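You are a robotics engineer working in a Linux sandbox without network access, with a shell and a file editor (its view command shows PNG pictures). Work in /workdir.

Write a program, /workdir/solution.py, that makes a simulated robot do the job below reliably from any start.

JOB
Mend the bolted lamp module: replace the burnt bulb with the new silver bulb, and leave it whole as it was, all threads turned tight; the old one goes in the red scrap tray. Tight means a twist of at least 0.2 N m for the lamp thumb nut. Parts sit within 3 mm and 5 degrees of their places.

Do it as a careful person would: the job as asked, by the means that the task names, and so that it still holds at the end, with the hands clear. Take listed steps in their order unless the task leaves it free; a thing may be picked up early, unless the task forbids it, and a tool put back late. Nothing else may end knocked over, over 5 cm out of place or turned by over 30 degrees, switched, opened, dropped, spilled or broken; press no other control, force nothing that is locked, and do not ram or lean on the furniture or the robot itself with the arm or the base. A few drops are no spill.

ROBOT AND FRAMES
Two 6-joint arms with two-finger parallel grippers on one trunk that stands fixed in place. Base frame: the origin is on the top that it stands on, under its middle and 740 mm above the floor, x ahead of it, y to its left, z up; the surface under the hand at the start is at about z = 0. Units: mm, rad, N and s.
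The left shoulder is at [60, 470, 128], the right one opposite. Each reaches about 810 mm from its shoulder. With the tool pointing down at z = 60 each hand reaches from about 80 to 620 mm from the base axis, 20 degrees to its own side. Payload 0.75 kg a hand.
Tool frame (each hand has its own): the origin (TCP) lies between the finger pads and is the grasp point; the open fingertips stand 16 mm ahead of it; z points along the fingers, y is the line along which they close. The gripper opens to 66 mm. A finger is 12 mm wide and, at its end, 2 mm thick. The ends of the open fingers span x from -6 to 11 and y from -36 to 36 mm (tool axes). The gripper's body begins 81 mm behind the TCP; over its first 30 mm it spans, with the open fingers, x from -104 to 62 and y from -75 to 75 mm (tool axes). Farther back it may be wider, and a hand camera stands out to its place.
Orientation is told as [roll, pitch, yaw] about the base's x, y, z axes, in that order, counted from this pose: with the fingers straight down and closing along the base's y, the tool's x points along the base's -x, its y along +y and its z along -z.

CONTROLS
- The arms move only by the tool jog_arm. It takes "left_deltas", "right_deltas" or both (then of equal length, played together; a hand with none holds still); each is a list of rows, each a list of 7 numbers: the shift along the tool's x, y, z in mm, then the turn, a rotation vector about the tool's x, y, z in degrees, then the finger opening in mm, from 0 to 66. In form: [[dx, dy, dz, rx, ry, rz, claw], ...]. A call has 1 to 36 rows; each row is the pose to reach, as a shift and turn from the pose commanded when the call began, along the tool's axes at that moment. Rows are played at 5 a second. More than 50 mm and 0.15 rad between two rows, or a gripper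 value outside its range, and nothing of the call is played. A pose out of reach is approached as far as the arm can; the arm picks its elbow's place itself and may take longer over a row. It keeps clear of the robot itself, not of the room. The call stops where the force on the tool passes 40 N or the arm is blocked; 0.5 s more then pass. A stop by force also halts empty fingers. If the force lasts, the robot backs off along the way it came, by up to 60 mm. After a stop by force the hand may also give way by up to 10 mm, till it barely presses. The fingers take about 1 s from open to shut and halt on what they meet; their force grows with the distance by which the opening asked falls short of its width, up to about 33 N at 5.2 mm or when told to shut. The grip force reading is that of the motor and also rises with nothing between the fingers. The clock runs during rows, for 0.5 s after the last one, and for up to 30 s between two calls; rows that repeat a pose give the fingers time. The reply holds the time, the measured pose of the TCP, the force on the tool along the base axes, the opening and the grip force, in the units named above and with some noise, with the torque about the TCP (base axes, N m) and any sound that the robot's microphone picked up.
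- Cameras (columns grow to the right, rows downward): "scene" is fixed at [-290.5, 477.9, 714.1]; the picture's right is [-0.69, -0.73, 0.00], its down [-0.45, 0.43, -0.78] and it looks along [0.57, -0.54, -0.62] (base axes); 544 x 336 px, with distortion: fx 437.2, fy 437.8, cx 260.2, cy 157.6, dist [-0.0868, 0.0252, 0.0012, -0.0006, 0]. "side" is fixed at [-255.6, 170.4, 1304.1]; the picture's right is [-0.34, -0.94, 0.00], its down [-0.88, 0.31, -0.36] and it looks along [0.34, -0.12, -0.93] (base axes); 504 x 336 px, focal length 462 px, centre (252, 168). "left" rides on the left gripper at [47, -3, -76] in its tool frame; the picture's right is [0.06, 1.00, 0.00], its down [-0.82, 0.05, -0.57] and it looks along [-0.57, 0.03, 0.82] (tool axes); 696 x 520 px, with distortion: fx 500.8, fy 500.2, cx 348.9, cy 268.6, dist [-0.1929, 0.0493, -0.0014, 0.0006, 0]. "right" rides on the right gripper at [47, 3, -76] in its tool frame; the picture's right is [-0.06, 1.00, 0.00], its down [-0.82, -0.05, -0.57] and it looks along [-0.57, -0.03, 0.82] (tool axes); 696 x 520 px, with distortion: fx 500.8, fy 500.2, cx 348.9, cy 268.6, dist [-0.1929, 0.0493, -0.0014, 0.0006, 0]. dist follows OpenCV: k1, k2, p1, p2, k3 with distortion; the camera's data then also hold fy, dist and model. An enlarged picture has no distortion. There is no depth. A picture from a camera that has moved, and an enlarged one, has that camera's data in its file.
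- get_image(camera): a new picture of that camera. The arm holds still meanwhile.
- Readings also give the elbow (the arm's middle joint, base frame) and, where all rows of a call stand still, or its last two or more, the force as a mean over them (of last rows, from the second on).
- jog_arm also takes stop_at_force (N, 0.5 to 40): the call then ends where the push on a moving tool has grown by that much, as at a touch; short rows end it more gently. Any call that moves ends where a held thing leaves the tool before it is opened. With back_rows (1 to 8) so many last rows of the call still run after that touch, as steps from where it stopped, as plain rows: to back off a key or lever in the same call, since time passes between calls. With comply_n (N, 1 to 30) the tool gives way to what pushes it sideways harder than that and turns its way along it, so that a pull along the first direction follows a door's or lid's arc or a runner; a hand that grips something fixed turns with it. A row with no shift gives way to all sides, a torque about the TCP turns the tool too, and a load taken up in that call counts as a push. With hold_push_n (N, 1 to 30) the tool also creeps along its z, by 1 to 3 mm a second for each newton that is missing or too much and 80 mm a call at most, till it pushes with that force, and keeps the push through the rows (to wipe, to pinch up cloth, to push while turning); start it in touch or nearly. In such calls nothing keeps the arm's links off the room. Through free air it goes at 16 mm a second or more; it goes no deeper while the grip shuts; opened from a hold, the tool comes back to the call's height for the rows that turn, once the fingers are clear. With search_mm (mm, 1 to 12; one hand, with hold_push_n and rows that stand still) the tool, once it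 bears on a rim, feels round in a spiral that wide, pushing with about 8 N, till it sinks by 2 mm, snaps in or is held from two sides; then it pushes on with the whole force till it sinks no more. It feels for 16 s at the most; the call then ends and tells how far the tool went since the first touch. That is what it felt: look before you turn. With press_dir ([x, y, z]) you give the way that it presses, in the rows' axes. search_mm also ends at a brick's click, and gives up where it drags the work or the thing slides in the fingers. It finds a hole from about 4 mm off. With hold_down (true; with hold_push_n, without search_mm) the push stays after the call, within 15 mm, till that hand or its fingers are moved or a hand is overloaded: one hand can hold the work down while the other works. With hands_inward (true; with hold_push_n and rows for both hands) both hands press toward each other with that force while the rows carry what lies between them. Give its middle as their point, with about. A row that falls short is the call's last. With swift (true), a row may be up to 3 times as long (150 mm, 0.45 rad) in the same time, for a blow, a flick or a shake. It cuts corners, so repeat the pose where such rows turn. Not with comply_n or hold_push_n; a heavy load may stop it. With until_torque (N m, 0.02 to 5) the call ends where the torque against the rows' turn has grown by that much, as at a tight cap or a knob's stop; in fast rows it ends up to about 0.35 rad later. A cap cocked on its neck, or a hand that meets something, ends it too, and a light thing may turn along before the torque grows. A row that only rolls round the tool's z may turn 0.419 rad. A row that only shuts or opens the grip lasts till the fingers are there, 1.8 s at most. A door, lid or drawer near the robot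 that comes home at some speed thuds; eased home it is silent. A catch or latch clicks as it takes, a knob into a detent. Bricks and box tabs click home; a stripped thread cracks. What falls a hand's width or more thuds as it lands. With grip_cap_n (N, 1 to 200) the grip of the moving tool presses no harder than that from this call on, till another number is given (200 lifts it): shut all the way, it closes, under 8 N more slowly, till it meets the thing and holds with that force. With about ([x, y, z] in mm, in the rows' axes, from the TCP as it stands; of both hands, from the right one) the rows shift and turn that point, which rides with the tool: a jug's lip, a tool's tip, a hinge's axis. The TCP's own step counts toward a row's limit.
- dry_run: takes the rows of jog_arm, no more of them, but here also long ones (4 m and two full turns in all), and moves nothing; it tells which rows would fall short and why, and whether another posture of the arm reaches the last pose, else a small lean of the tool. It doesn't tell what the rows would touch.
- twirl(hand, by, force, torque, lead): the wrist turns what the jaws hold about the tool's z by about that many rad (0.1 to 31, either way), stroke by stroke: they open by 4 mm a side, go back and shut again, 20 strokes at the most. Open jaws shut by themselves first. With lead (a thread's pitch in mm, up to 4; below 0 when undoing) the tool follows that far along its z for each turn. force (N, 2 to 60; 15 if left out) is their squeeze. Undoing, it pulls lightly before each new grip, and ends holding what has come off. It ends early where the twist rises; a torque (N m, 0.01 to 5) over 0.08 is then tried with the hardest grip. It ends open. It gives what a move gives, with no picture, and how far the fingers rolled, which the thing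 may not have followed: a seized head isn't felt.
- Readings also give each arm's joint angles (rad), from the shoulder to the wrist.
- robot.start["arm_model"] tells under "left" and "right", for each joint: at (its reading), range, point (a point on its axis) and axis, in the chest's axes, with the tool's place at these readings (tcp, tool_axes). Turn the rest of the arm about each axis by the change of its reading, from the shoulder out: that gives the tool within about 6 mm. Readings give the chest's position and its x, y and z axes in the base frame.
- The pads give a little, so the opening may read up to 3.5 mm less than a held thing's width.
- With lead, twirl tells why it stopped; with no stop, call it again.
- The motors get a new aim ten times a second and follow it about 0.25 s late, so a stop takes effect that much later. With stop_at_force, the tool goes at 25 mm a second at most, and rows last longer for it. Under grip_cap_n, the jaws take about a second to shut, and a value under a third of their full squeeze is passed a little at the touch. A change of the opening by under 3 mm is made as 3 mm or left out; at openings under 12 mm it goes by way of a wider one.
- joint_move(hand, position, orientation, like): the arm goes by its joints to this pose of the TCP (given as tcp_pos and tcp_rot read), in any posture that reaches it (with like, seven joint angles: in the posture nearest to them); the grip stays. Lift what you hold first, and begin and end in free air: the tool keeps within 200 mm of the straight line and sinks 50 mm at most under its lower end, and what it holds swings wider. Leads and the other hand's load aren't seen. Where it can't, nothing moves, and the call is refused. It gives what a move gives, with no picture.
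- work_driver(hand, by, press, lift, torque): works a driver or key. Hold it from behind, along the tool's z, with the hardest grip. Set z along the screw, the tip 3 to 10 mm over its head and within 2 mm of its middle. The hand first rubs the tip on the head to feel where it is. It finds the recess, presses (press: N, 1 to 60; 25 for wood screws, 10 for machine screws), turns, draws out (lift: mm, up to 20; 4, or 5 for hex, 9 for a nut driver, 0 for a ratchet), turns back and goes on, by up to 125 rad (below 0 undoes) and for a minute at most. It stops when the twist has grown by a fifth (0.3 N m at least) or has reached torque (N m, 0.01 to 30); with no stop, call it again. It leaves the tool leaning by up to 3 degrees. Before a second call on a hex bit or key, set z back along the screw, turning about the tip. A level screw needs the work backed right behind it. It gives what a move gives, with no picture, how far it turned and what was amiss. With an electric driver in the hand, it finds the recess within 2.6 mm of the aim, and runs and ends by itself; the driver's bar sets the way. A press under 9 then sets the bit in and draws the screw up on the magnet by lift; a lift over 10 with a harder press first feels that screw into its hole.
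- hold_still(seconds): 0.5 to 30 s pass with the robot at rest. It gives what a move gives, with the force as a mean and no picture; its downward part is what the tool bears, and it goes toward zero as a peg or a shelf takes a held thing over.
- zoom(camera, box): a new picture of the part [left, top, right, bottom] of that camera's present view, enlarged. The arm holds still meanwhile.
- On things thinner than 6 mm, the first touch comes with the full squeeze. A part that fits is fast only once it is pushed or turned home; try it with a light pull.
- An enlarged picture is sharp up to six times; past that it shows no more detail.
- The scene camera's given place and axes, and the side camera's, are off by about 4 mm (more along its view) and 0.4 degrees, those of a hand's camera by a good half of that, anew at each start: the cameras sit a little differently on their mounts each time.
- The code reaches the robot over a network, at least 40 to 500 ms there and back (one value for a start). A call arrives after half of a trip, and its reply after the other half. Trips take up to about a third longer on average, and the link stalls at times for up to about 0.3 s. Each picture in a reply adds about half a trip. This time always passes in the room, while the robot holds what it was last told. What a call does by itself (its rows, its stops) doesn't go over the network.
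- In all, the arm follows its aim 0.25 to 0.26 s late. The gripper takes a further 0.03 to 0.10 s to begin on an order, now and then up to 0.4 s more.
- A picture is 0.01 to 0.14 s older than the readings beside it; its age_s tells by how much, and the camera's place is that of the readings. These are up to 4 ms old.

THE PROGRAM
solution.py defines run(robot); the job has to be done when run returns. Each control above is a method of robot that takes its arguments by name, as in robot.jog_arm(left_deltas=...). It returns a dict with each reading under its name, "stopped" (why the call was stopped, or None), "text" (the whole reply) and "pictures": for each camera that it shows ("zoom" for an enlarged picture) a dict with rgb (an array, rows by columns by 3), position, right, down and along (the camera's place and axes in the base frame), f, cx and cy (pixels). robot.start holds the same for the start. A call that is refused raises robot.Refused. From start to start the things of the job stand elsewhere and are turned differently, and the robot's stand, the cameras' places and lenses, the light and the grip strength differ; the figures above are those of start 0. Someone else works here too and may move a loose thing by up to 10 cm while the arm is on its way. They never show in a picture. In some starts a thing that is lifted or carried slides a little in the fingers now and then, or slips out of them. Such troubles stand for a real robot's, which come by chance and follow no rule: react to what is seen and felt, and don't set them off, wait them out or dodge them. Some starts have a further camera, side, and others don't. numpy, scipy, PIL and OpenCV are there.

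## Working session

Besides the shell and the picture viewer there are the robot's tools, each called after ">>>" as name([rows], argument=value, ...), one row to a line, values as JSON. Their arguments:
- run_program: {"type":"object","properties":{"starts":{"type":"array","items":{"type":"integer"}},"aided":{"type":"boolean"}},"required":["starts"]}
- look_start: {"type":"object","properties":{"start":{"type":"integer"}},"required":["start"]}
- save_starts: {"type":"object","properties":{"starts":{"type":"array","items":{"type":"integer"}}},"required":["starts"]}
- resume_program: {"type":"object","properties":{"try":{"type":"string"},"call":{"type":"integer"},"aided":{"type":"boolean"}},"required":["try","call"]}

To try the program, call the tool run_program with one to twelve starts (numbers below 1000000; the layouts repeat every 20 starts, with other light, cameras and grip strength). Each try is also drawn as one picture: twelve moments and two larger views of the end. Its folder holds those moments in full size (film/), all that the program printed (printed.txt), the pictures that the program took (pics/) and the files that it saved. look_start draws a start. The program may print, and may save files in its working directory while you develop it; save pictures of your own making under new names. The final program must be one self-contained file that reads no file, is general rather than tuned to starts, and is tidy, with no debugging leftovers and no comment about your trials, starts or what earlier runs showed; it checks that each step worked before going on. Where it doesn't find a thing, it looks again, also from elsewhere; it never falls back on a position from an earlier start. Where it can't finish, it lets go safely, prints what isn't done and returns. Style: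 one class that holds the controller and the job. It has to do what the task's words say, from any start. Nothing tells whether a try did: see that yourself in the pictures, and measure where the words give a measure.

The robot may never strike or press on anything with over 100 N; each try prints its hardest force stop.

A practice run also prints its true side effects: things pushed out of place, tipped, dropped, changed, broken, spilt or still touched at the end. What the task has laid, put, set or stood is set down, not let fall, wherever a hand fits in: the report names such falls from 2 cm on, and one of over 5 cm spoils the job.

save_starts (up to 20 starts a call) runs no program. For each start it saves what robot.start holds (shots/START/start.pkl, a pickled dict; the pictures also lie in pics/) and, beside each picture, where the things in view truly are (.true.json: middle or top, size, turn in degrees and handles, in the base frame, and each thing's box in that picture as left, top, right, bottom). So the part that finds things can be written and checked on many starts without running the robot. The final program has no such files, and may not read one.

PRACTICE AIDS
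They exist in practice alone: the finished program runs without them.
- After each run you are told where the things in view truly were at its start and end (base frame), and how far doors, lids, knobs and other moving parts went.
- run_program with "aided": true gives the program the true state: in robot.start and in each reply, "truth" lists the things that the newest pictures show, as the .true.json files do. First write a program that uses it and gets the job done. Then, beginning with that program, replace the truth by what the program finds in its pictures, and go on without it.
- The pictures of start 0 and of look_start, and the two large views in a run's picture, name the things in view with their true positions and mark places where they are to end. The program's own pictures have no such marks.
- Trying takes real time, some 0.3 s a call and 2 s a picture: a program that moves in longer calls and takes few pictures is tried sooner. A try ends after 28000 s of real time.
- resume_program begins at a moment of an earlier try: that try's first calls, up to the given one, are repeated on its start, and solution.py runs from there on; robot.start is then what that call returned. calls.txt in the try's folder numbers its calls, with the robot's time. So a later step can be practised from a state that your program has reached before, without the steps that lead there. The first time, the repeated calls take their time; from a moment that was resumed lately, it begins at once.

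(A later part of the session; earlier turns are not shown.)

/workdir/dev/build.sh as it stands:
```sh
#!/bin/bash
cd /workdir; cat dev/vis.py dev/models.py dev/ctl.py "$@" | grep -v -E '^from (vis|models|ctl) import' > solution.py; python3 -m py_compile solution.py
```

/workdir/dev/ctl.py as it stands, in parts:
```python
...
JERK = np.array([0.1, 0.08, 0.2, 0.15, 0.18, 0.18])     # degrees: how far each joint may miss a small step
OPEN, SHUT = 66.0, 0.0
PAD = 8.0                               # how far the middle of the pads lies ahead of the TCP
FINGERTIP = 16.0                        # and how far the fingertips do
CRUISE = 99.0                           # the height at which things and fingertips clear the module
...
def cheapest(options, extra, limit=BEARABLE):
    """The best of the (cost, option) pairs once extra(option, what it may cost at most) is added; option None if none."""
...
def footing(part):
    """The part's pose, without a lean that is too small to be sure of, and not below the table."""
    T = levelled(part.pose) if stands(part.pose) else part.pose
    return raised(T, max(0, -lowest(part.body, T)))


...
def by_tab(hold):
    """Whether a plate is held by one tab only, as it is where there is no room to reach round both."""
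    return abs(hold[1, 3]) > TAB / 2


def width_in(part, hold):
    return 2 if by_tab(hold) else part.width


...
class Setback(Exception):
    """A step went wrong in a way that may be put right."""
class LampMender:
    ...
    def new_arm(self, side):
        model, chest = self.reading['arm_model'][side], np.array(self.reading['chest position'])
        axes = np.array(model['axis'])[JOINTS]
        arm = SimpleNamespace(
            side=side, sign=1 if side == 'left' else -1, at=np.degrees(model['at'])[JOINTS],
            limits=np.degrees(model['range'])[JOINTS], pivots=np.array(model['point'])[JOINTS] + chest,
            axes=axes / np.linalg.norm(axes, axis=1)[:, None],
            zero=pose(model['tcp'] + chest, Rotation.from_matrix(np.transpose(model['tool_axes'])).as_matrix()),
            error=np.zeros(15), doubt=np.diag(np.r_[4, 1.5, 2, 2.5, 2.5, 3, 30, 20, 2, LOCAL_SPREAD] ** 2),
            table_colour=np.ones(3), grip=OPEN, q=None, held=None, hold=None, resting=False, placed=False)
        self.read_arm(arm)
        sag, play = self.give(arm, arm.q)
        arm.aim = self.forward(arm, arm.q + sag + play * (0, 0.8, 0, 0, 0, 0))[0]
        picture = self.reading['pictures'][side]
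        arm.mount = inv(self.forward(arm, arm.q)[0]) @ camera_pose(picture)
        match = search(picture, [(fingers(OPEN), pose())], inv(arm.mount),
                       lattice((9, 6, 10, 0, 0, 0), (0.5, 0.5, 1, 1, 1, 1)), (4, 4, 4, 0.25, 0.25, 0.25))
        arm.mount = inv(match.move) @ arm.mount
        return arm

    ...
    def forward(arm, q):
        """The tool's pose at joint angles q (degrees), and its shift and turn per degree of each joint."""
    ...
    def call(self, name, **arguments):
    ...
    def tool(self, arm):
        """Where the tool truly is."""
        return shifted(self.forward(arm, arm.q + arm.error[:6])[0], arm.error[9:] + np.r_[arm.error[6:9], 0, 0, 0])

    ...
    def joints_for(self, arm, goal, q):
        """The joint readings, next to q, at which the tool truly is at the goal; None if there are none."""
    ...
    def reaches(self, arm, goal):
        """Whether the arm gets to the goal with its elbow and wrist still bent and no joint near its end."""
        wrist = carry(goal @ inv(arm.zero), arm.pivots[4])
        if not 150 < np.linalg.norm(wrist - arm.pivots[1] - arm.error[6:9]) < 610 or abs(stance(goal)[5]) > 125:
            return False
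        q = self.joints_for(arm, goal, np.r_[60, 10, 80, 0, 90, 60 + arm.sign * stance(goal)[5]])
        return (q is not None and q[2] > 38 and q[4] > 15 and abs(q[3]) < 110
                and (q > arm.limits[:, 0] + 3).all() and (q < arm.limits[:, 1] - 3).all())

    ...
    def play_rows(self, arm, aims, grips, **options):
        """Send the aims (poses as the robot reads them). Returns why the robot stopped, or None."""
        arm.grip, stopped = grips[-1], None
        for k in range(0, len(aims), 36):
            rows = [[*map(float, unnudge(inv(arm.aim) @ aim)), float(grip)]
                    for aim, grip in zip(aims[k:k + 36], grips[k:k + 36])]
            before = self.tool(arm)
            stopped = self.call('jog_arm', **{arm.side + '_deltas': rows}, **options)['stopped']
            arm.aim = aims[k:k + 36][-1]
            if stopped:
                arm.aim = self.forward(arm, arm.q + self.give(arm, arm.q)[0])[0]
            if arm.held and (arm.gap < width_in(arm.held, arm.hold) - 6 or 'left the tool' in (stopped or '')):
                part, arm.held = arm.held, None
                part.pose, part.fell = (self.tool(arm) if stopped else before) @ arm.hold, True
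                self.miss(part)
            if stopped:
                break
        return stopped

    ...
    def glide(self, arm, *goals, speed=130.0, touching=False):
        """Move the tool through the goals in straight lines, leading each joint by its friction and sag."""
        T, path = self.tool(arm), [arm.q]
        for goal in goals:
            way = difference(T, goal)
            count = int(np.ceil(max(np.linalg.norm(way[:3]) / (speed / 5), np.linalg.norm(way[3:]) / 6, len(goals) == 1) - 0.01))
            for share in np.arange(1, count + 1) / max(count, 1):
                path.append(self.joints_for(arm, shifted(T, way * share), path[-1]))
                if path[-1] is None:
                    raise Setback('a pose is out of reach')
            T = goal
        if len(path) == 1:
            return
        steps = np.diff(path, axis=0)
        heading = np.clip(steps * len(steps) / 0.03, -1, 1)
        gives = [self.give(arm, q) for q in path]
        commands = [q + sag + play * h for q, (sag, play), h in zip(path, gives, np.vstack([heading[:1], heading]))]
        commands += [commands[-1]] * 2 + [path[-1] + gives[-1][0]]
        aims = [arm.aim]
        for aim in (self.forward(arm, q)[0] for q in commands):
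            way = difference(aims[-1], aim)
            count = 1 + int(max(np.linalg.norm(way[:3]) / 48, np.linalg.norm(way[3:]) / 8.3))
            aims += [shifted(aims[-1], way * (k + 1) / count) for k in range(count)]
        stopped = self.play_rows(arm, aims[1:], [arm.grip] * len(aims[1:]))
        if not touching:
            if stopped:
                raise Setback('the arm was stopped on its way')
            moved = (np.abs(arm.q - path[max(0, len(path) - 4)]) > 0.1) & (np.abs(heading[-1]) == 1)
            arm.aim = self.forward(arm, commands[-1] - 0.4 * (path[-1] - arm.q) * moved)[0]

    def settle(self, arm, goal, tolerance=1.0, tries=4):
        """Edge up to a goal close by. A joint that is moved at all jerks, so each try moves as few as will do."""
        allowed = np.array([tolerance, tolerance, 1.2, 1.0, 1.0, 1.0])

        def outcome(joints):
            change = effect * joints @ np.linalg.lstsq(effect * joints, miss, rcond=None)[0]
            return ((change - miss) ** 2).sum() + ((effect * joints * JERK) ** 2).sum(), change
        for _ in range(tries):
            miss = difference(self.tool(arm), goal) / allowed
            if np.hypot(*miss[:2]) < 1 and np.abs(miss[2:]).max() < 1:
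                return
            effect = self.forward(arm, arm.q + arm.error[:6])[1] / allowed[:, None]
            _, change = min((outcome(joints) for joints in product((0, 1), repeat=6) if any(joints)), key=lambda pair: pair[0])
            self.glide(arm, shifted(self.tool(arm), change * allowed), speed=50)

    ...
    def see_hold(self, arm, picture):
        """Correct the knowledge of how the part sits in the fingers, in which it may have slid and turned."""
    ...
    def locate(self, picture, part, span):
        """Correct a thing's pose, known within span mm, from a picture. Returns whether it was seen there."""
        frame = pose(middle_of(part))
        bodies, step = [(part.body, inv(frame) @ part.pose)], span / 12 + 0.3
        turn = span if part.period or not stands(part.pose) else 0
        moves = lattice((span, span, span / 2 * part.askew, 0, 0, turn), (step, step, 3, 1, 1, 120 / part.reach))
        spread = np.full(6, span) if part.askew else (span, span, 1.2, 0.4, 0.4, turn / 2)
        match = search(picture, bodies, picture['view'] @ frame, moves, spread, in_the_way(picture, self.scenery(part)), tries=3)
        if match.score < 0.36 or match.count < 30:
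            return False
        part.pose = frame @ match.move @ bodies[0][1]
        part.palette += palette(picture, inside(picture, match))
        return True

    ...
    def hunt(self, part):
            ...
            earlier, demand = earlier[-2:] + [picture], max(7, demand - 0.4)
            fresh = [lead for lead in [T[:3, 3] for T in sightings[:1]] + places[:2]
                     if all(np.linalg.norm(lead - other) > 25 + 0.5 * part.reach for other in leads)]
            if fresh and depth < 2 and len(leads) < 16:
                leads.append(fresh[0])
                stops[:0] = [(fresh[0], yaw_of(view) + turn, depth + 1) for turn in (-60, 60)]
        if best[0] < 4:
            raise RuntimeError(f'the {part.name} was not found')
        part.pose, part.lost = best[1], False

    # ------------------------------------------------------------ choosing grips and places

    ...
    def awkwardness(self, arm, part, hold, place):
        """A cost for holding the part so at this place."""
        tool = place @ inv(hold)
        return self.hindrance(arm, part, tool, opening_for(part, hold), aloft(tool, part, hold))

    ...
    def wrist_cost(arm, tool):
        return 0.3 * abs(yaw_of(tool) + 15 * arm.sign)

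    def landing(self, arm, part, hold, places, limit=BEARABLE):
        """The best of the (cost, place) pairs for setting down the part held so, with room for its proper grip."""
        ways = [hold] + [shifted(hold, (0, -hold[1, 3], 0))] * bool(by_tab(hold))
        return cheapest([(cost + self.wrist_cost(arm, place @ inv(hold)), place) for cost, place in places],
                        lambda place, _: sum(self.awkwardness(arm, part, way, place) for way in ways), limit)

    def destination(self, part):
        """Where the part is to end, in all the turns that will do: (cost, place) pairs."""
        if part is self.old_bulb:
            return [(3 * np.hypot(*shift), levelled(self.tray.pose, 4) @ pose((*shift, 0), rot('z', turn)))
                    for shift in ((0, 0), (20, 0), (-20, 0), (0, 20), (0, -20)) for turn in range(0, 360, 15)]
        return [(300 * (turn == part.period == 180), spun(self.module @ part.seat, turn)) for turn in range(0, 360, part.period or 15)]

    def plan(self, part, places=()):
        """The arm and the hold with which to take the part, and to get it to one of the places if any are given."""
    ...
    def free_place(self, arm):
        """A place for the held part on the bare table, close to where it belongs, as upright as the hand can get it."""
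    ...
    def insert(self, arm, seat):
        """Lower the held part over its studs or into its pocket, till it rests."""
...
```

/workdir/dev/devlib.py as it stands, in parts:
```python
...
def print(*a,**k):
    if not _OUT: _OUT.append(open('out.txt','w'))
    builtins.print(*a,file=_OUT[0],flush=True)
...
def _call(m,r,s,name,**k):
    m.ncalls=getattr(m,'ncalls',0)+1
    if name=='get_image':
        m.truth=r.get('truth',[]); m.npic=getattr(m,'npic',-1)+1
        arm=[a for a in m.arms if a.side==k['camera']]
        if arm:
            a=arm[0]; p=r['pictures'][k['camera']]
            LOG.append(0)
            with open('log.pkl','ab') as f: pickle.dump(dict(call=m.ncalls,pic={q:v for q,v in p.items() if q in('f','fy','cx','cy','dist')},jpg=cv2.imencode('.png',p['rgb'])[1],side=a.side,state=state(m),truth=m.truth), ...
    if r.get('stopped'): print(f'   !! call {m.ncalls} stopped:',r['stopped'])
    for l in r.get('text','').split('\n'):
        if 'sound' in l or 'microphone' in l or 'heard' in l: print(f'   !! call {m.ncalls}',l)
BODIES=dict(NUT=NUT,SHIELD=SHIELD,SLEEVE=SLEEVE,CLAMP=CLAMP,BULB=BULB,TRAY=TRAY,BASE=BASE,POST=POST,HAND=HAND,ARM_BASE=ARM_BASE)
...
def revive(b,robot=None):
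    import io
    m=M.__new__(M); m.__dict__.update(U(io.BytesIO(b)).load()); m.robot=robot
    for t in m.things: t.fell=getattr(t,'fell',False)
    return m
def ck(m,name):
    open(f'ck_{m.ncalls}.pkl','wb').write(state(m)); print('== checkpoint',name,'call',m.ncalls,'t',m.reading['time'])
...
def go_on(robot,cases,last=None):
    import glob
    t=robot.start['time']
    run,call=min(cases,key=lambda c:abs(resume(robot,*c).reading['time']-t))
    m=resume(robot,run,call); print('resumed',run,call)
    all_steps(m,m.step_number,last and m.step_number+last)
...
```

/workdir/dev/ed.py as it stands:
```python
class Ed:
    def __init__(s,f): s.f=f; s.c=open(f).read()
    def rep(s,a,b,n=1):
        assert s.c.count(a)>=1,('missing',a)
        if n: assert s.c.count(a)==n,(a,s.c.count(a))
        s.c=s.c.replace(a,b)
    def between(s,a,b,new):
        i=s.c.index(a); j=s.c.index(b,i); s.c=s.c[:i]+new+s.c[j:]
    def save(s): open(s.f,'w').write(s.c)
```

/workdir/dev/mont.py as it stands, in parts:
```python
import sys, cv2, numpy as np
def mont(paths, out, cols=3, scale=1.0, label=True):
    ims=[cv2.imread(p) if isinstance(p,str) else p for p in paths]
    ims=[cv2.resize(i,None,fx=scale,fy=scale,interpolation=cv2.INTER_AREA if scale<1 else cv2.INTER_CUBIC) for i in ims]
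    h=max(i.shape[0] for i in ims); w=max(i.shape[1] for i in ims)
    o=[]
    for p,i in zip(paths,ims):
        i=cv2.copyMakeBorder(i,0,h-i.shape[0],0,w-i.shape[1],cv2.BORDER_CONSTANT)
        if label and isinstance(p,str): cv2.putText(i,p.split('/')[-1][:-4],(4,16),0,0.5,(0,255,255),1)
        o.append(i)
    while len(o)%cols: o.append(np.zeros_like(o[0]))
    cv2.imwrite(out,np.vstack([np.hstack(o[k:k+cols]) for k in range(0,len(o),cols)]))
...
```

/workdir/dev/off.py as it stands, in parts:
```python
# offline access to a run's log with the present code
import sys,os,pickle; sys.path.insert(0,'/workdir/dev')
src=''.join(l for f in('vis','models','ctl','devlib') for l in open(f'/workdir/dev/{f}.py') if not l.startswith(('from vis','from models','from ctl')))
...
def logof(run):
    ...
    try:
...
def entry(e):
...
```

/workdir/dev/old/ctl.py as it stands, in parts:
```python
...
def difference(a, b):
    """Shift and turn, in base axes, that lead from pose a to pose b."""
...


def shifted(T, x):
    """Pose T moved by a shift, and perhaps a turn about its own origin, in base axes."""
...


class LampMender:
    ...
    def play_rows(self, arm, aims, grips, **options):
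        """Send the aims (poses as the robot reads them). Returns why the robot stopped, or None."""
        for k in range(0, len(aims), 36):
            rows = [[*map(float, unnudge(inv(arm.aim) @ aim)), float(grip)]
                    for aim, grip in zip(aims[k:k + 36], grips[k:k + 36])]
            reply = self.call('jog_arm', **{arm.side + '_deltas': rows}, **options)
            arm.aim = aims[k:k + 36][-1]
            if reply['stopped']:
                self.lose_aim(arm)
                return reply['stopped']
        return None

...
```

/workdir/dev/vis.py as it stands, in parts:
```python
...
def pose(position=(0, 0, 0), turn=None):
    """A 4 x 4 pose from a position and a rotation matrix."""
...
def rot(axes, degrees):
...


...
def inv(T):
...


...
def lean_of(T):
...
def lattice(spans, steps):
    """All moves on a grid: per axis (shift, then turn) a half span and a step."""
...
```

```bash
cd /workdir; ls runs | tail -30; ls runs/032*/ | head -20; cat dev/e23.py; head -c 3000 runs/032*/out.txt; head -5 runs/028_start205/calls.txt; grep -l "out of reach" runs/*/calls.txt | head
```

```text
025_start133
025_start136
025_start139
026_start129
027_start132
028_start205
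028_start206
028_start209
028_start210
028_start212
028_start214
028_start215
028_start217
028_start218
028_start219
029_start301
029_start303
029_start304
029_start308
029_start312
029_start313
029_start316
029_start319
030_start10
031_start303
031_start308
031_start312
031_start313
031_start319
032_start303
calls.txt
film
film.png
jl.pkl
log.pkl
out.txt
pics
printed.txt
solution.py
wrap('call',lambda m,r,s,name,**k: name=='jog_arm' and print('   TEXT',m.ncalls,[l for l in r['text'].split('\n') if not l.startswith(('left_','right_','chest','time'))],list(r) if m.ncalls==382 else ''))
wrap('glide',lambda m,r,s,arm,*g,**k: print('   miss',difference(m.tool(arm),g[-1]),'aim-read',difference(m.forward(arm,arm.q)[0],arm.aim)))
@guarded
def run(robot):
    m=resume(robot,'031_start303',378); part=m.new_bulb
    try: m.pick(part)
    except Setback: pass
    a=m.arms[0]
    m.travel(a,upright((200,200,200))); m.glide(a,upright((220,200,200)))
  plan 0.4s left
 reach left new bulb [ 80.25 123.84  17.71 -20.94 -49.55 -22.91] pitch 55
   TEXT 379 ["right joints allow a turn about the tool's z of: [2.793, -3.142]"] 
   miss [-0.91 -0.44  1.22  0.2  -0.38 -0.31] aim-read [-0.61 -0.39  4.34  0.22 -1.   -0.12]
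   TEXT 380 ["left joints allow a turn about the tool's z of: [5.236, -0.698]"] 
   miss [-0.36  0.13  1.06  0.1  -0.18 -0.18] aim-read [-1.83 -2.15  7.52 -1.    0.5  -0.14]
  [0] module 0.70/68 [-0.95 -1.02  0.73 -0.12 -0.4  -0.13]
  [0] locate new bulb True 0.65/278 [ 0.15 -0.23  0.95  0.21  0.53 -0.15] mine [105.8 112.9  16.5] yaw -113 lean 108.2 true [102.0, 64.0, 17.0] -111.0 108
   TEXT 382 ["left hand out of reach, approached as far as the arm can: row 5 (row 5: the arm would meet the robot's body; short by 17.0 mm and 0.017 rad)", "left joints allow a turn about the tool's z of: [0.524, -0.698]"] ['stopped', 'text', 'time', 'left_tcp_pos', 'left_tcp_rot', 'left_contact_force', 'left_ft_torque', 'left_finger_gap', 'left_grasp_force', 'left_joint angles', 'left_elbow', 'left hand out of reach, approached as far as the arm can', 'right_tcp_pos', 'right_tcp_rot', 'right_contact_force', 'right_ft_torque', 'right_finger_gap', 'right_grasp_force', 'right_joint angles', 'right_elbow', "left joints allow a turn about the tool's z of", 'chest position', 'chest axes', 'truth', 'pictures']
   miss [ 21.06 -10.08 -13.72  -0.47  -0.07   0.05] aim-read [ 11.33 -12.45   1.85  -2.22  -0.04  -0.77]
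  [1] module 0.66/44 [-0.22 -0.1   0.2  -0.02 -0.1  -0.01]
  [1] locate new bulb True 0.63/271 [-0.36 -0.04  0.16 -0.04 -0.1   0.07] mine [105.5 112.9  16.6] yaw -113 lean 108.3 true [102.0, 64.0, 17.0] -111.0 108
   TEXT 384 ["left hand out of reach, approached as far as the arm can: row 3 (row 3: the arm would meet the robot's body; short by 8.0 mm and 0.0 rad)", "left joints allow a turn about the tool's z of: [0.524, -0.698]"] 
   miss [ 25.55 -16.75 -11.91  -1.73  -0.79  -0.12] aim-read [ 13.33 -13.42   0.67  -2.22   0.15  -0.15]
   TEXT 385 ["left hand out of reach, approached as far as the arm can: row 4 (row 4: the arm would meet the robot's body; short by 10.0 mm and 0.017 rad)", "left joints allow a turn about the tool's z of: [0.349, 0.0]"] 
   miss [ 28.93 -17.78 -12.31  -2.12  -1.08  -0.3 ] aim-read [ 15.5  -13.59   0.14  -2.37  -0.06  -0.27]
   TEXT 386 ["left hand out of reach, approached as far as the arm can: row 4 (row 4: the arm would meet the robot's body; short by 9.0 mm and 0.0 rad)", "left joints allow a turn about the tool's z of: [0.175, 0.0]"] 
   miss [ 32.26 -17.97 -13.31  -1.75  -1.37   0.05] aim-read [ 17.48 -13.72  -0.43  -2.15  -0.24  -0.05]
   TEXT 387 ["left hand out of reach, approached as far as the arm can: row 5 (row 5: the arm would meet the robot's body; short by 8.0 mm and 0.017 rad)", "left joints allow a turn about the tool's z of: [0.0, 0.0]"] 
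   miss [ 26.29 -14.04  -5.04  -2.12  -1.23  -0.11] aim-read [ 14.34 -16.96   8.61  -2.96  -1.41  -1.91]
   TEXT 381 5.4 s jog_arm
2 9.6 s jog_arm
3 9.7 s get_image
4 19.3 s jog_arm
5 19.4 s get_image
```

```bash
cd /workdir; cp dev/ctl.py dev/old/ctl_032.py; cat > /tmp/p1.py <<'EOF'
import sys; sys.path.insert(0,'/workdir/dev')
from ed import Ed
e=Ed('/workdir/dev/ctl.py')
# fall-short handling
e.rep("""table_colour=np.ones(3), grip=OPEN, q=None, held=None, hold=None, resting=False, placed=False)""",
      """table_colour=np.ones(3), grip=OPEN, q=None, held=None, hold=None, resting=False, placed=False, barred=[])""")
e.rep("""            return False
        q = self.joints_for(arm, goal, np.r_[60, 10,""","""            return False
        if any(np.abs(difference(T, goal)).max() < 15 for T in arm.barred):
            return False
        q = self.joints_for(arm, goal, np.r_[60, 10,""")
e.rep("""Returns why the robot stopped, or None.\"\"\"""","""Returns why the robot stopped or fell short, if it did.\"\"\"""")
e.rep("""            stopped = self.call('jog_arm', **{arm.side + '_deltas': rows}, **options)['stopped']
""","""            reply = self.call('jog_arm', **{arm.side + '_deltas': rows}, **options)
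            stopped = reply['stopped'] or (SHORT if SHORT in reply['text'] else '')
""")
e.rep("""'left the tool' in (stopped or '')):""","""'left the tool' in stopped):""")
e.rep("""        arm.grip, stopped = grips[-1], None
""","""        arm.grip, stopped = grips[-1], ''
""")
e.between("""        T, path = self.tool(arm), [arm.q]
""","""        steps = np.diff(path, axis=0)""","""        poses, path = [self.tool(arm)], [arm.q]
        for goal in goals:
            start = poses[-1]
            way = difference(start, goal)
            rows = max(np.linalg.norm(way[:3]) / (speed / 5), np.linalg.norm(way[3:]) / 6, len(goals) == 1)
            for share in np.linspace(0, 1, 1 + int(np.ceil(rows - 0.01)))[1:]:
                poses.append(shifted(start, way * share))
                path.append(self.joints_for(arm, poses[-1], path[-1]))
                if path[-1] is None:
                    raise Setback('a pose is out of reach')
        if len(path) == 1:
            return
""")
e.between("""        if not touching:
            if stopped:""","""    def settle(""","""        if touching:
            return
        if not stopped:
            moved = (np.abs(arm.q - path[max(0, len(path) - 4)]) > 0.1) & (np.abs(heading[-1]) == 1)
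            arm.aim = self.forward(arm, commands[-1] - 0.4 * (path[-1] - arm.q) * moved)[0]
        elif stopped != SHORT:
            raise Setback('the arm was stopped on its way')
        elif np.abs(difference(self.tool(arm), poses[-1])).max() > 5:
            arm.barred.append(poses[-1])
            reached = np.argmin(np.abs(path - arm.q).sum(1))
            self.glide(arm, poses[max(0, reached - 2)], speed=50, touching=True)
            raise Setback('the arm cannot get there')

""")
e.rep("""OPEN, SHUT = 66.0, 0.0
""","""OPEN, SHUT = 66.0, 0.0
SHORT = 'out of reach'                  # the robot's words for a move that fell short
""")
# the grip that follows
e.rep('''def width_in(part, hold):''','''def next_holds(hold, place):
    """The holds that may have to follow this one at the place: round both tabs, or steeper to stand a lying part up."""
    if lean_of(place) < 85:
        return [shifted(hold, (0, -hold[1, 3], 0))] * bool(by_tab(hold))
    pads, pitch = pose((0, 0, PAD)), np.degrees(np.arctan2(hold[0, 2], -hold[2, 2]))
    steeper = pitch - np.copysign(lean_of(place) - 45, pitch)
    return [pads @ pose(turn=rot('yz', (steeper, spin))) @ inv(pads) @ hold for spin in (0, 180)]


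def width_in(part, hold):''')
e.between('''        """The best of the (cost, place) pairs for setting down the part held so, with room for its proper grip."""''','''    def destination(''','''        """The best of the (cost, place) pairs for setting down the part held so, with room for its next grip."""
        def extra(place, limit):
            cost = self.awkwardness(arm, part, hold, place)
            later = [self.awkwardness(arm, part, way, place) for way in next_holds(hold, place) if cost < limit]
            return cost + min(min(later, default=0), 3000)
        return cheapest([(cost + self.wrist_cost(arm, place @ inv(hold)), place) for cost, place in places], extra, limit)

''')
# askew parts
e.rep("""        moves = lattice((span, span, span / 2 * part.askew, 0, 0, turn), (step, step, 3, 1, 1, 120 / part.reach))
        spread = np.full(6, span) if part.askew else (span, span, 1.2, 0.4, 0.4, turn / 2)
""","""        moves = lattice((span, span, 3 * part.askew, 0, 0, turn), (step, step, 3, 1, 1, 120 / part.reach))
        spread = (span, span, 2, 6, 6, span) if part.askew else (span, span, 1.2, 0.4, 0.4, turn / 2)
""")
e.rep("""        part.pose, part.lost = best[1], False
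""","""        part.pose, part.lost = best[1], False
        part.pose = footing(part)
""")
e.save()
e=Ed('/workdir/dev/devlib.py')
e.rep("""        if 'sound' in l or""","""        if 'out of reach' in l or 'sound' in l or""")
e.rep("""    return m
def ck(""","""    for a in m.arms: a.barred=getattr(a,'barred',[])
    return m
def ck(""")
e.save()
EOF
python3 /tmp/p1.py; grep -n "RECOVER\|set_down\| reach " runs/031_start312/out.txt | sed -n 1,70p | cut -c1-150; cat dev/e21.py dev/off.py dev/t14.py
```

```text
30: reach left thumb nut [209.84 192.47  92.7    0.    -0.   -15.  ] pitch 0
46:== checkpoint RECOVER thumb nut call 95 t 227.2
63: reach left thumb nut [203.93 284.25  25.     0.    -0.   -15.  ] pitch 0
74: set_down [204. 300.   0.] lean 0 [201.19 300.47  25.98  -0.14  -0.29 -15.  ]
82: reach left thumb nut [211.38 108.49  92.7    0.    -0.   -15.  ] pitch 0
98:== checkpoint RECOVER thumb nut call 182 t 412.4
113: reach right thumb nut [ 39.64 -76.96  20.65   7.99   4.92 -58.39] pitch 100
119:== checkpoint RECOVER thumb nut call 197 t 457.0
136: reach right thumb nut [ 35.38 -76.6   24.28   3.63 -15.29 120.44] pitch 85
142:== checkpoint RECOVER thumb nut call 214 t 499.7
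179: reach right thumb nut [ 39.26 -77.11  20.33  18.67  12.36 -56.48] pitch 110
183:== checkpoint RECOVER thumb nut call 236 t 547.8
200: reach right thumb nut [ 42.11 -74.68  24.13   0.72  17.83 -59.93] pitch 100
211: set_down [168.     0.    12.68] lean 90 [152.2   -2.96  25.46  -1.82   9.55  10.52]
216:== checkpoint RECOVER thumb nut call 260 t 612.1
231: reach left thumb nut [145.41   1.53  20.48   2.75 -14.2   10.95] pitch 75
242: set_down [168.     0.    12.68] lean 90 [149.86   6.25  20.92  -4.87 -14.08 -19.13]
247:== checkpoint RECOVER thumb nut call 282 t 673.2
256: reach left thumb nut [149.4    6.06  20.53  -4.63 -13.45 -19.01] pitch 75
267: set_down [168.    0.   12.7] lean 90 [149.05   4.99  20.49  -3.86 -14.54 -14.82]
272:== checkpoint RECOVER thumb nut call 300 t 714.3
281: reach left thumb nut [149.96   4.05  20.57  -3.66 -13.43 -15.23] pitch 75
292: set_down [168.    0.   12.7] lean 90 [149.82   4.78  21.13  -3.83 -14.52 -14.85]
297:== checkpoint RECOVER thumb nut call 322 t 762.2
307: reach left thumb nut [150.54   5.39  20.58  -3.49 -13.39 -14.6 ] pitch 75
318: set_down [168.    0.   12.7] lean 90 [150.02   4.71  20.54  -3.86 -14.76 -14.54]
323:== checkpoint RECOVER thumb nut call 340 t 803.1
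332: reach left thumb nut [150.18   4.72  20.55  -3.61 -13.62 -14.83] pitch 75
343: set_down [168.    0.   12.7] lean 90 [148.82   5.11  21.82  -3.87 -14.53 -15.06]
348:== checkpoint RECOVER thumb nut call 360 t 848.3
357: reach left thumb nut [149.46   3.92  20.53  -3.61 -13.81 -14.64] pitch 75
368: set_down [168.    0.   12.7] lean 90 [149.92   4.75  22.7   -3.92 -14.73 -15.07]
373:== checkpoint RECOVER thumb nut call 378 t 888.9
382: reach left thumb nut [149.77   3.35  20.56  -3.56 -13.57 -14.72] pitch 75
393: set_down [168.    0.   12.7] lean 90 [149.     4.92  22.5   -3.82 -14.66 -14.6 ]
398:== checkpoint RECOVER thumb nut call 396 t 930.0
409: reach left thumb nut [150.13   6.13  20.6   -3.53 -13.26 -14.9 ] pitch 75
417:== checkpoint RECOVER thumb nut call 407 t 959.1
425: reach right thumb nut [105.67 -38.31  13.73 -17.15  41.62  23.98] pitch 135
436: set_down [168.     0.    12.68] lean 90 [175.35   5.45  20.72  26.64 -36.35  36.03]
441:== checkpoint RECOVER thumb nut call 430 t 1017.1
456: reach left thumb nut [183.1   10.87  20.34 -11.41  15.32  36.66] pitch 70
467: set_down [168.    0.    1.9] lean 16 [166.3    1.29  23.49 -34.3  -42.4  -39.03]
474:== checkpoint RECOVER thumb nut call 452 t 1080.5
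484: reach left thumb nut [166.22   4.75  25.     0.    -0.   -15.  ] pitch 0
495: set_down [156.   0.   0.] lean 0 [155.21   0.24  25.99  -0.39  -0.17 -15.07]
503: reach left heat shield [210.61 150.48  83.     0.    -0.   -88.95] pitch 0
514: set_down [108. 144.   0.] lean 0 [107.96 144.56  19.25   0.23  -0.07 -89.79]
522: reach left spacer sleeve [209.84 192.47  65.     0.    -0.    -0.  ] pitch 0
533: set_down [120. 276.   0.] lean 0 [119.92 275.97  32.33  -0.08  -0.08 -16.05]
541: reach left spacer sleeve [211.38 108.49  65.     0.    -0.    -0.  ] pitch 0
553:== checkpoint RECOVER spacer sleeve call 519 t 1217.2
564: reach left spacer sleeve [234.88  16.    18.82   0.95 -20.75   2.63] pitch 110
575: set_down [276.   336.     2.06] lean 16 [277.05 340.73  32.66 -51.71  10.96  77.75]
583: reach left bulb clamp [210.61 150.48  50.     0.    -0.   -88.95] pitch 0
594: set_down [120. -72.   0.] lean 0 [119.93 -72.67  20.73   0.19  -0.23 -90.05]
602: reach left burnt bulb [207.47 151.32  78.31  -6.21 -23.18 -15.  ] pitch 24
613:== checkpoint RECOVER burnt bulb call 569 t 1332.6
622: reach right burnt bulb [146.25  38.36  55.     0.    -0.    15.  ] pitch 0
633: set_down [ 236.44 -139.93    4.  ] lean 0 [ 236.18 -139.83   58.9    -0.51   -0.01   14.24]
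641: reach left new bulb [202.84 401.65  54.69   8.    13.86 -30.  ] pitch 16
645:== checkpoint RECOVER new bulb call 593 t 1395.5
653: reach left new bulb [290.14 394.4   55.72   0.    -0.   -15.  ] pitch 0
676: reach left bulb clamp [120.55 -71.99  20.     0.    -0.   -89.78] pitch 0
687:== checkpoint RECOVER bulb clamp call 630 t 1474.3
701: reach right bulb clamp [130.29 -12.56  39.3   17.98  -0.39  89.59] pitch 0
712: set_down [120. -72.   0.] lean 0 [119.8  -71.74  26.4    0.08  -0.75  89.62]
719: reach left bulb clamp [119.02 -70.46  20.     0.    -0.   -90.26] pitch 0
747: reach left spacer sleeve [274.59 336.    32.     0.    -0.   -45.  ] pitch 0
775: reach left spacer sleeve [119.8  275.36  32.     0.    -0.   -15.  ] pitch 0
@guarded
def run(robot):
    go_on(robot,[('025_start129',293),('025_start132',231)],2)
# offline access to a run's log with the present code
import sys,os,pickle; sys.path.insert(0,'/workdir/dev')
src=''.join(l for f in('vis','models','ctl','devlib') for l in open(f'/workdir/dev/{f}.py') if not l.startswith(('from vis','from models','from ctl')))
exec(compile(src,'sol','exec'),globals())
_OUT.append(sys.stdout)
from mont import mont
def logof(run):
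    f=open(f'/workdir/runs/{run}/log.pkl','rb'); L=[]
    try:
        while 1: L.append(pickle.load(f))
    except (EOFError,pickle.UnpicklingError): pass
    return L[0] if isinstance(L[0],list) else L
def entry(e):
    m=revive(e['state']); p=dict(e['pic']); p['rgb']=cv2.imdecode(e['jpg'],1); m.truth=e['truth']
    for a in m.arms:
        if not hasattr(a,'table_colour'): a.table_colour=np.ones(3)
    a=[a for a in m.arms if a.side==e['side']][0]
    return m,a,m.label(a,p)
def overlay(p,bodies,blockers=(),s=1,im=None,col=(0,0,255)):
    if im is None: im=cv2.resize(p['rgb'][:,:,::-1],None,fx=s,fy=s,interpolation=cv2.INTER_CUBIC)
    if bodies:
      for u,v in project(p,outline(p,bodies,blockers)[0]): cv2.circle(im,(int(round(((u+.5)*s-.5)*8)),int(round(((v+.5)*s-.5)*8))),6,col,-1,cv2.LINE_AA,3)
    return im
def belief(m,arm,p,s=1):
    b=in_the_way(p,m.scenery()); return overlay(p,b[1:],b[:1],s)
from off import *
import time
np.set_printoptions(precision=1)
def st(run,call):
    m=revive(open(f'/workdir/runs/{run}/ck_{call}.pkl','rb').read()); m.mark_obstacles(); return m
for run,call,k in (('029_start313',316,None),('029_start316',706,None),('029_start303',375,None),('029_start308',284,None),('029_start308',302,None),('029_start308',357,None)):
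    m=st(run,call); part=[t for t in m.things if t.askew][0]; part.lost=False
    t=time.process_time(); r=m.plan(part)
    print(run,call,part.name,'lean',round(lean_of(part.pose)),r and (r[0].side,stance(footing(part)@inv(r[1])),r[1][2,2].round(2),r[1][:3,3]))
    if not r:
        m.travel=lambda a,T: print('travel',a.side,stance(T)); m.look=lambda a:None; m.glide=lambda a,*g,**k: print('glide',[stance(x) for x in g]); m.shove(part); print(time.process_time()-t)
```

```bash
cd /workdir; sed -n 200,243p runs/031_start312/out.txt | cut -c1-120 | grep -E "hold|set_down|free"; cat > dev/t16.py <<'EOF'
from off import *
import time
np.set_printoptions(precision=1)
L=logof('031_start312'); last=None
for k,e in enumerate(L):
    if not 240<e['call']<460: continue
    m,a,p=entry(e)
    if a.held and last is None:
        m.see_hold(a,p); part=a.held; t=time.process_time()
        place=m.free_place(a); a.held=None; part.pose=place; part.askew=True; part.attempts=[]
        r=m.plan(part)
        print(k,e['call'],'pitch',round(180-lean_of(a.hold)),'place',place[:3,3],round(lean_of(place)),'next',r and (r[0].side,round(180-lean_of(r[1]))),round(time.process_time()-t,1))
        last=1
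    elif not a.held: last=None
EOF
cd dev; python3 t16.py 2>&1 | grep -v "^  "
```

```text
  [56] hold 0.85/133 wide 0.85/133 [-0.27  0.02  1.46  0.04 -0.04 -0.25] mine [ 37.  -80.6 109.1] yaw -57 lean 90.0 true
  free_place 0.4s [168.     0.    12.68 -18.67 -90.01  35.18]
  [57] hold 0.83/133 wide 0.83/133 [ 0.05  0.01 -0.06  0.   -0.01 -0.01] mine [154.1  -1.5 111.6] yaw 11 lean 89.8 true 
 set_down [168.     0.    12.68] lean 90 [152.2   -2.96  25.46  -1.82   9.55  10.52]
  [58] hold 0.81/133 wide 0.81/133 [ 0.02  0.01 -0.02  0.    0.02 -0.02] mine [154.7  -2.3  23.7] yaw 11 lean 89.9 true 
  [64] hold 0.76/111 wide 0.76/111 [ 0.09  0.04  0.73 -0.01 -0.15 -0.05] mine [153.    3.2 111.4] yaw 11 lean 90.0 true 
  free_place 0.5s [168.     0.    12.68 -40.37 -80.68  11.77]
  [65] hold 0.77/111 wide 0.78/111 [-0.03 -0.    0.05 -0.   -0.   -0.  ] mine [158.9   4.  111.5] yaw -19 lean 89.8 true
 set_down [168.     0.    12.68] lean 90 [149.86   6.25  20.92  -4.87 -14.08 -19.13]
  [66] hold 0.76/111 wide 0.76/111 [-0.01 -0.    0.02 -0.    0.01 -0.  ] mine [157.5   3.9  24.3] yaw -19 lean 89.8 true
56 253 pitch 100 place [168.    0.   12.7] 90 next ('right', 45) 1.1
64 275 pitch 75 place [168.    0.   12.7] 90 next ('left', 40) 1.0
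71 293 pitch 75 place [168.    0.   12.7] 90 next ('left', 40) 1.0
78 315 pitch 75 place [168.    0.   12.7] 90 next ('left', 40) 1.0
85 333 pitch 75 place [168.    0.   12.7] 90 next ('left', 40) 1.0
92 353 pitch 75 place [168.    0.   12.7] 90 next ('left', 40) 1.0
99 371 pitch 75 place [168.    0.   12.7] 90 next ('left', 40) 1.0
106 389 pitch 75 place [168.    0.   12.7] 90 next ('left', 40) 0.9
117 423 pitch 135 place [240.  -36.   12.7] 90 next ('right', 45) 2.5
125 444 pitch 71 place [168.    0.    1.9] 16 next ('left', 0) 1.0
```

```bash
cd /workdir; grep -n "checkpoint" runs/031_start303/out.txt | sed -n 1,40p | cut -c1-100; cat > dev/e24.py <<'EOF'
@guarded
def run(robot):
    go_on(robot,[('031_start303',378)],1)
EOF
dev/build.sh dev/devlib.py dev/e24.py
```

```text
27:== checkpoint put_aside thumb nut call 26 t 86.5
51:== checkpoint put_aside thumb nut call 110 t 251.9
69:== checkpoint RECOVER thumb nut call 179 t 389.9
75:== checkpoint put_aside thumb nut call 183 t 398.5
84:== checkpoint RECOVER thumb nut call 191 t 416.5
99:== checkpoint put_aside thumb nut call 199 t 441.7
118:== checkpoint put_aside heat shield call 216 t 478.6
137:== checkpoint put_aside spacer sleeve call 232 t 513.7
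150:== checkpoint RECOVER spacer sleeve call 244 t 538.9
157:== checkpoint put_aside spacer sleeve call 248 t 547.9
176:== checkpoint put_aside spacer sleeve call 263 t 580.3
190:== checkpoint RECOVER spacer sleeve call 276 t 608.7
200:== checkpoint put_aside spacer sleeve call 280 t 618.5
219:== checkpoint put_aside bulb clamp call 296 t 652.2
228:== checkpoint RECOVER bulb clamp call 303 t 667.7
248:== checkpoint put_aside bulb clamp call 315 t 821.5
267:== checkpoint scrap burnt bulb call 334 t 892.9
286:== checkpoint install new bulb call 350 t 925.5
296:== checkpoint insert call 360 t 944.9
300:== checkpoint RECOVER new bulb call 364 t 952.0
321:== checkpoint install new bulb call 378 t 1047.6
329:== checkpoint RECOVER new bulb call 390 t 1080.3
350:== checkpoint install new bulb call 406 t 1182.3
358:== checkpoint RECOVER new bulb call 417 t 1223.4
397:== checkpoint install new bulb call 443 t 1415.4
405:== checkpoint RECOVER new bulb call 454 t 1442.3
444:== checkpoint install new bulb call 472 t 1551.5
462:== checkpoint RECOVER new bulb call 486 t 1587.8
488:== checkpoint install new bulb call 502 t 1660.2
516:== checkpoint insert call 525 t 1710.7
529:== checkpoint install bulb clamp call 536 t 1730.0
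539:== checkpoint insert call 545 t 1752.7
582:== checkpoint install spacer sleeve call 602 t 1851.3
592:== checkpoint insert call 610 t 1869.0
610:== checkpoint install spacer sleeve call 633 t 1906.5
620:== checkpoint insert call 641 t 1925.9
638:== checkpoint install heat shield call 662 t 1960.0
648:== checkpoint insert call 672 t 1982.0
666:== checkpoint install thumb nut call 696 t 2023.1
676:== checkpoint insert call 705 t 2041.3
```

>>> resume_program(try="031_start303", call=378, aided=true)

```text
start 303: the program ran to its end; ended at 1254 s after 82 calls; force stops 0; side effects: none; picture: runs/033_start303/film.png
truly, at the start (base frame, mm): new silver bulb middle [128.0, 69.0, 28.0], turned -150.0 degrees; bulb clamp middle [250.0, -50.0, 39.0], turned -90.0 degrees; heat shield middle [250.0, -50.0, 72.0], turned -90.0 degrees; spacer sleeve middle [250.0, -92.0, 49.0], turned -90.0 degrees; lamp thumb nut middle [250.0, -8.0, 79.0], turned -90.0 degrees; lamp thumb nut middle [250.0, -92.0, 79.0], turned -90.0 degrees; burnt bulb middle [250.0, -50.0, 52.0], turned -90.0 degrees; red scrap tray top [270.0, -340.0, 4.0], turned -90.0 degrees; red scrap tray middle [270.0, -340.0, 18.0], turned -90.0 degrees; lamp module leaflet middle [508.0, -76.0, 133.0], turned -106.0 degrees
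truly, at the end (base frame, mm): new silver bulb middle [250.0, -50.0, 52.0], turned -90.0 degrees; bulb clamp middle [138.0, -289.0, 9.0], turned 91.0 degrees; heat shield middle [256.0, -203.0, 8.0], turned -178.0 degrees; spacer sleeve middle [142.0, -24.0, 16.0], turned -139.0 degrees; spacer sleeve middle [143.0, -84.0, 16.0], turned -86.0 degrees; lamp thumb nut middle [246.0, 99.0, 11.0], turned -35.0 degrees; lamp thumb nut middle [146.0, -190.0, 11.0], turned -50.0 degrees; burnt bulb middle [269.0, -342.0, 32.0], turned -90.0 degrees; red scrap tray top [270.0, -340.0, 4.0], turned -90.0 degrees; red scrap tray middle [270.0, -340.0, 18.0], turned -90.0 degrees
```

```bash
cd /workdir; cut -c1-170 runs/033_start303/out.txt | grep -v sightings | head -70
```

```text
resumed 031_start303 378
== checkpoint install new bulb call 378 t 1047.6
  plan 0.3s left
 reach left new bulb [ 80.25 123.84  17.71 -20.94 -49.55 -22.91] pitch 55
  [0] module 0.69/69 [-0.9  -0.85  0.72 -0.13 -0.41 -0.08]
  [0] locate new bulb True 0.64/278 [-0.19 -0.05  1.    0.17  0.48 -0.09] mine [105.5 113.1  16.5] yaw -113 lean 108.3 true [102.0, 64.0, 17.0] -111.0 108
   !! call 382 left hand out of reach, approached as far as the arm can: row 5 (row 5: the arm would meet the robot's body; short by 18.0 mm and 0.017 rad)
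  touch [-2.13  1.15 -5.04  0.52 -0.41 -0.24] [-1.2, -3.2, -1.2]
   !! SETBACK the arm cannot get there
== checkpoint install new bulb call 383 t 1062.5
  plan 0.4s left
 reach left new bulb [ 88.46 120.31  18.75  -1.28  -3.02 -22.99] pitch 105
  [1] module 0.71/599 [ 0.49  0.14 -0.11 -0.13 -0.02 -0.04]
  [1] locate new bulb True 0.70/259 [ 0.21  0.22  0.03  0.24  0.24 -0.09] mine [105.7 113.4  16.7] yaw -112 lean 108.0 true [102.0, 64.0, 17.0] -111.0 108
  [2] module 0.73/58 [ 0.15  0.17  0.13  0.02 -0.04  0.01]
  [2] locate new bulb True 0.57/265 [ 0.69 -0.33 -0.7   0.01  0.43  0.07] mine [106.3 113.   16.2] yaw -113 lean 107.6 true [102.0, 64.0, 17.0] -111.0 108
  touch [ 0.34  0.42 -1.44  0.1  -0.26 -0.17] [-0.2, -2.0, -1.3]
  [3] hold 0.60/105 wide 0.60/105 [ 0.15 -0.74  1.46  0.07  1.48  0.88] mine [105.8 112.9 116.8] yaw -113 lean 105.9 true [102.0, 64.0, 117.0] -112.0 108
  [3] module 0.00/0 no
  free_place 0.5s [192.   276.    25.01 -75.7  -58.15  58.11]
  [4] hold 0.62/106 wide 0.63/105 [ 0.05  0.1   0.07  0.12  0.29 -0.07] mine [166.  283.5 123.8] yaw 89 lean 89.6 true [157.0, 236.0, 124.0] -103.0 92
  [4] module 0.00/0 no
 set_down [192.   276.    25.01] lean 90 [149.75 287.33  33.84   3.48  12.54 -14.2 ]
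  [5] hold 0.57/106 wide 0.57/106 [-0.02  0.07  0.03  0.05  0.04 -0.07] mine [164.  283.2  37.3] yaw -175 lean 90.1 true [155.0, 235.0, 37.0] -103.0 92
  [5] module 0.00/0 no
  touch [ 0.07  0.05 -0.56  0.1  -0.09 -0.15] [-1.9, 5.9, -2.9]
   !! SETBACK the new bulb is not where it should be
== checkpoint RECOVER new bulb call 399 t 1094.9
  [6] module 0.00/0 no
  [7] module 0.60/167 [-0.11 -0.07 -0.01 -0.03  0.04 -0.04]
  [8] module 0.68/912 [-0.18  0.05 -0.45 -0.01  0.2   0.08]
  [9] module 0.73/871 [ 0.02 -0.19 -0.06 -0.15  0.05  0.14]
  [10] module 0.00/0 no
  [11] module 0.00/0 no
  [11] confirm 7.2 0.64/226 [186. 278.  25.] lean 109
  [11] confirm 7.1 0.64/226 [186. 278.  25.] lean 109
  [12] module 0.00/0 no
  [12] confirm 7.1 0.64/226 [186. 278.  25.] lean 109
  [12] confirm 5.9 0.65/198 [186. 278.  25.] lean 109
  [13] module 0.00/0 no
  [13] confirm 9.9 0.64/226 [186. 278.  25.] lean 109
  [13] confirm 8.7 0.65/198 [186. 278.  25.] lean 109
  [13] confirm 8.6 0.56/204 [185. 278.  25.] lean 109
== checkpoint install new bulb call 415 t 1163.0
  plan 0.1s left
 reach left new bulb [133.08 290.85  17.7  -13.26 -52.24 -14.24] pitch 55
  [14] module 0.66/185 [-0.36 -0.42  0.52 -0.21 -0.18 -0.12]
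  [14] locate new bulb True 0.64/277 [-0.15  0.19 -0.72  0.14  0.8   0.15] mine [159.6 284.2  16.4] yaw -14 lean 108.1 true [151.0, 236.0, 17.0] -102.0 108
  [15] module 0.75/27 [-0.01 -0.07  0.14 -0.08 -0.04  0.  ]
  [15] locate new bulb True 0.58/247 [ 0.29 -0.26  0.14  0.03 -0.19  0.06] mine [159.9 283.9  16.5] yaw -14 lean 108.3 true [151.0, 236.0, 17.0] -102.0 108
  touch [ 1.    0.59  1.56 -0.22 -0.18 -0.19] [-2.4, 1.5, -3.1]
  [16] hold 0.61/116 wide 0.61/116 [-0.29 -0.2   0.32  0.17 -0.24  0.24] mine [159.4 283.4 114. ] yaw -14 lean 108.3 true [150.0, 236.0, 114.0] -102.0 108
  [16] module 0.66/182 [-0.09 -0.08  0.04  0.01 -0.08 -0.12]
  free_place 0.4s [192. 276.   0.   0.   0. -15.]
  [17] hold 0.67/115 wide 0.67/115 [ 0.32  0.24 -0.14 -0.06  0.22 -0.29] mine [192.2 275.6 127.3] yaw -15 lean 0.2 true [182.0, 229.0, 127.0] -103.0 0
  [17] module 0.00/0 no
 set_down [192. 276.   0.] lean 0 [201.96 273.25  53.62  14.42  53.53 -15.05]
  [18] hold 0.68/115 wide 0.68/115 [-0.02  0.08  0.02 -0.07  0.01 -0.07] mine [191.1 275.6  39.4] yaw -15 lean 0.2 true [181.0, 229.0, 39.0] -103.0 0
  [18] module 0.00/0 no
  touch [ 0.38  0.31 -1.29 -0.14  0.13 -0.06] [-3.2, 3.9, 2.2]
  [19] module 0.00/0 no
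  [19] locate new bulb True 0.67/276 [-0.13  0.42  0.39  0.17  0.   -0.03] mine [191.6 276.1  28.4] yaw -15 lean 0.2 true [181.0, 229.0, 28.0] -103.0 0
  plan 0.2s left
 reach left new bulb [190.64 276.79  55.31  -4.    -6.93 -30.  ] pitch 8
  [20] module 0.00/0 no
  [20] locate new bulb True 0.67/278 [-0.14 -0.73  0.31 -0.13 -0.27  0.3 ] mine [191.3 275.5  28.7] yaw -15 lean 0.3 true [181.0, 229.0, 28.0] -103.0 0
  [21] module 0.00/0 no
  [21] locate new bulb True 0.69/265 [ 0.12  0.28 -0.34  0.08 -0.01 -0.02] mine [191.4 275.7  28.4] yaw -15 lean 0.3 true [181.0, 229.0, 28.0] -103.0 0
  touch [ 0.46  0.46 -0.92  0.06 -0.04  0.09] [-0.5, -2.4, -0.7]
  [22] hold 0.72/199 wide 0.72/199 [-0.03  0.26  0.07 -0.27 -0.21  0.03] mine [190.9 275.  127.9] yaw -15 lean 0.3 true [181.0, 229.0, 127.0] -103.0 0
```

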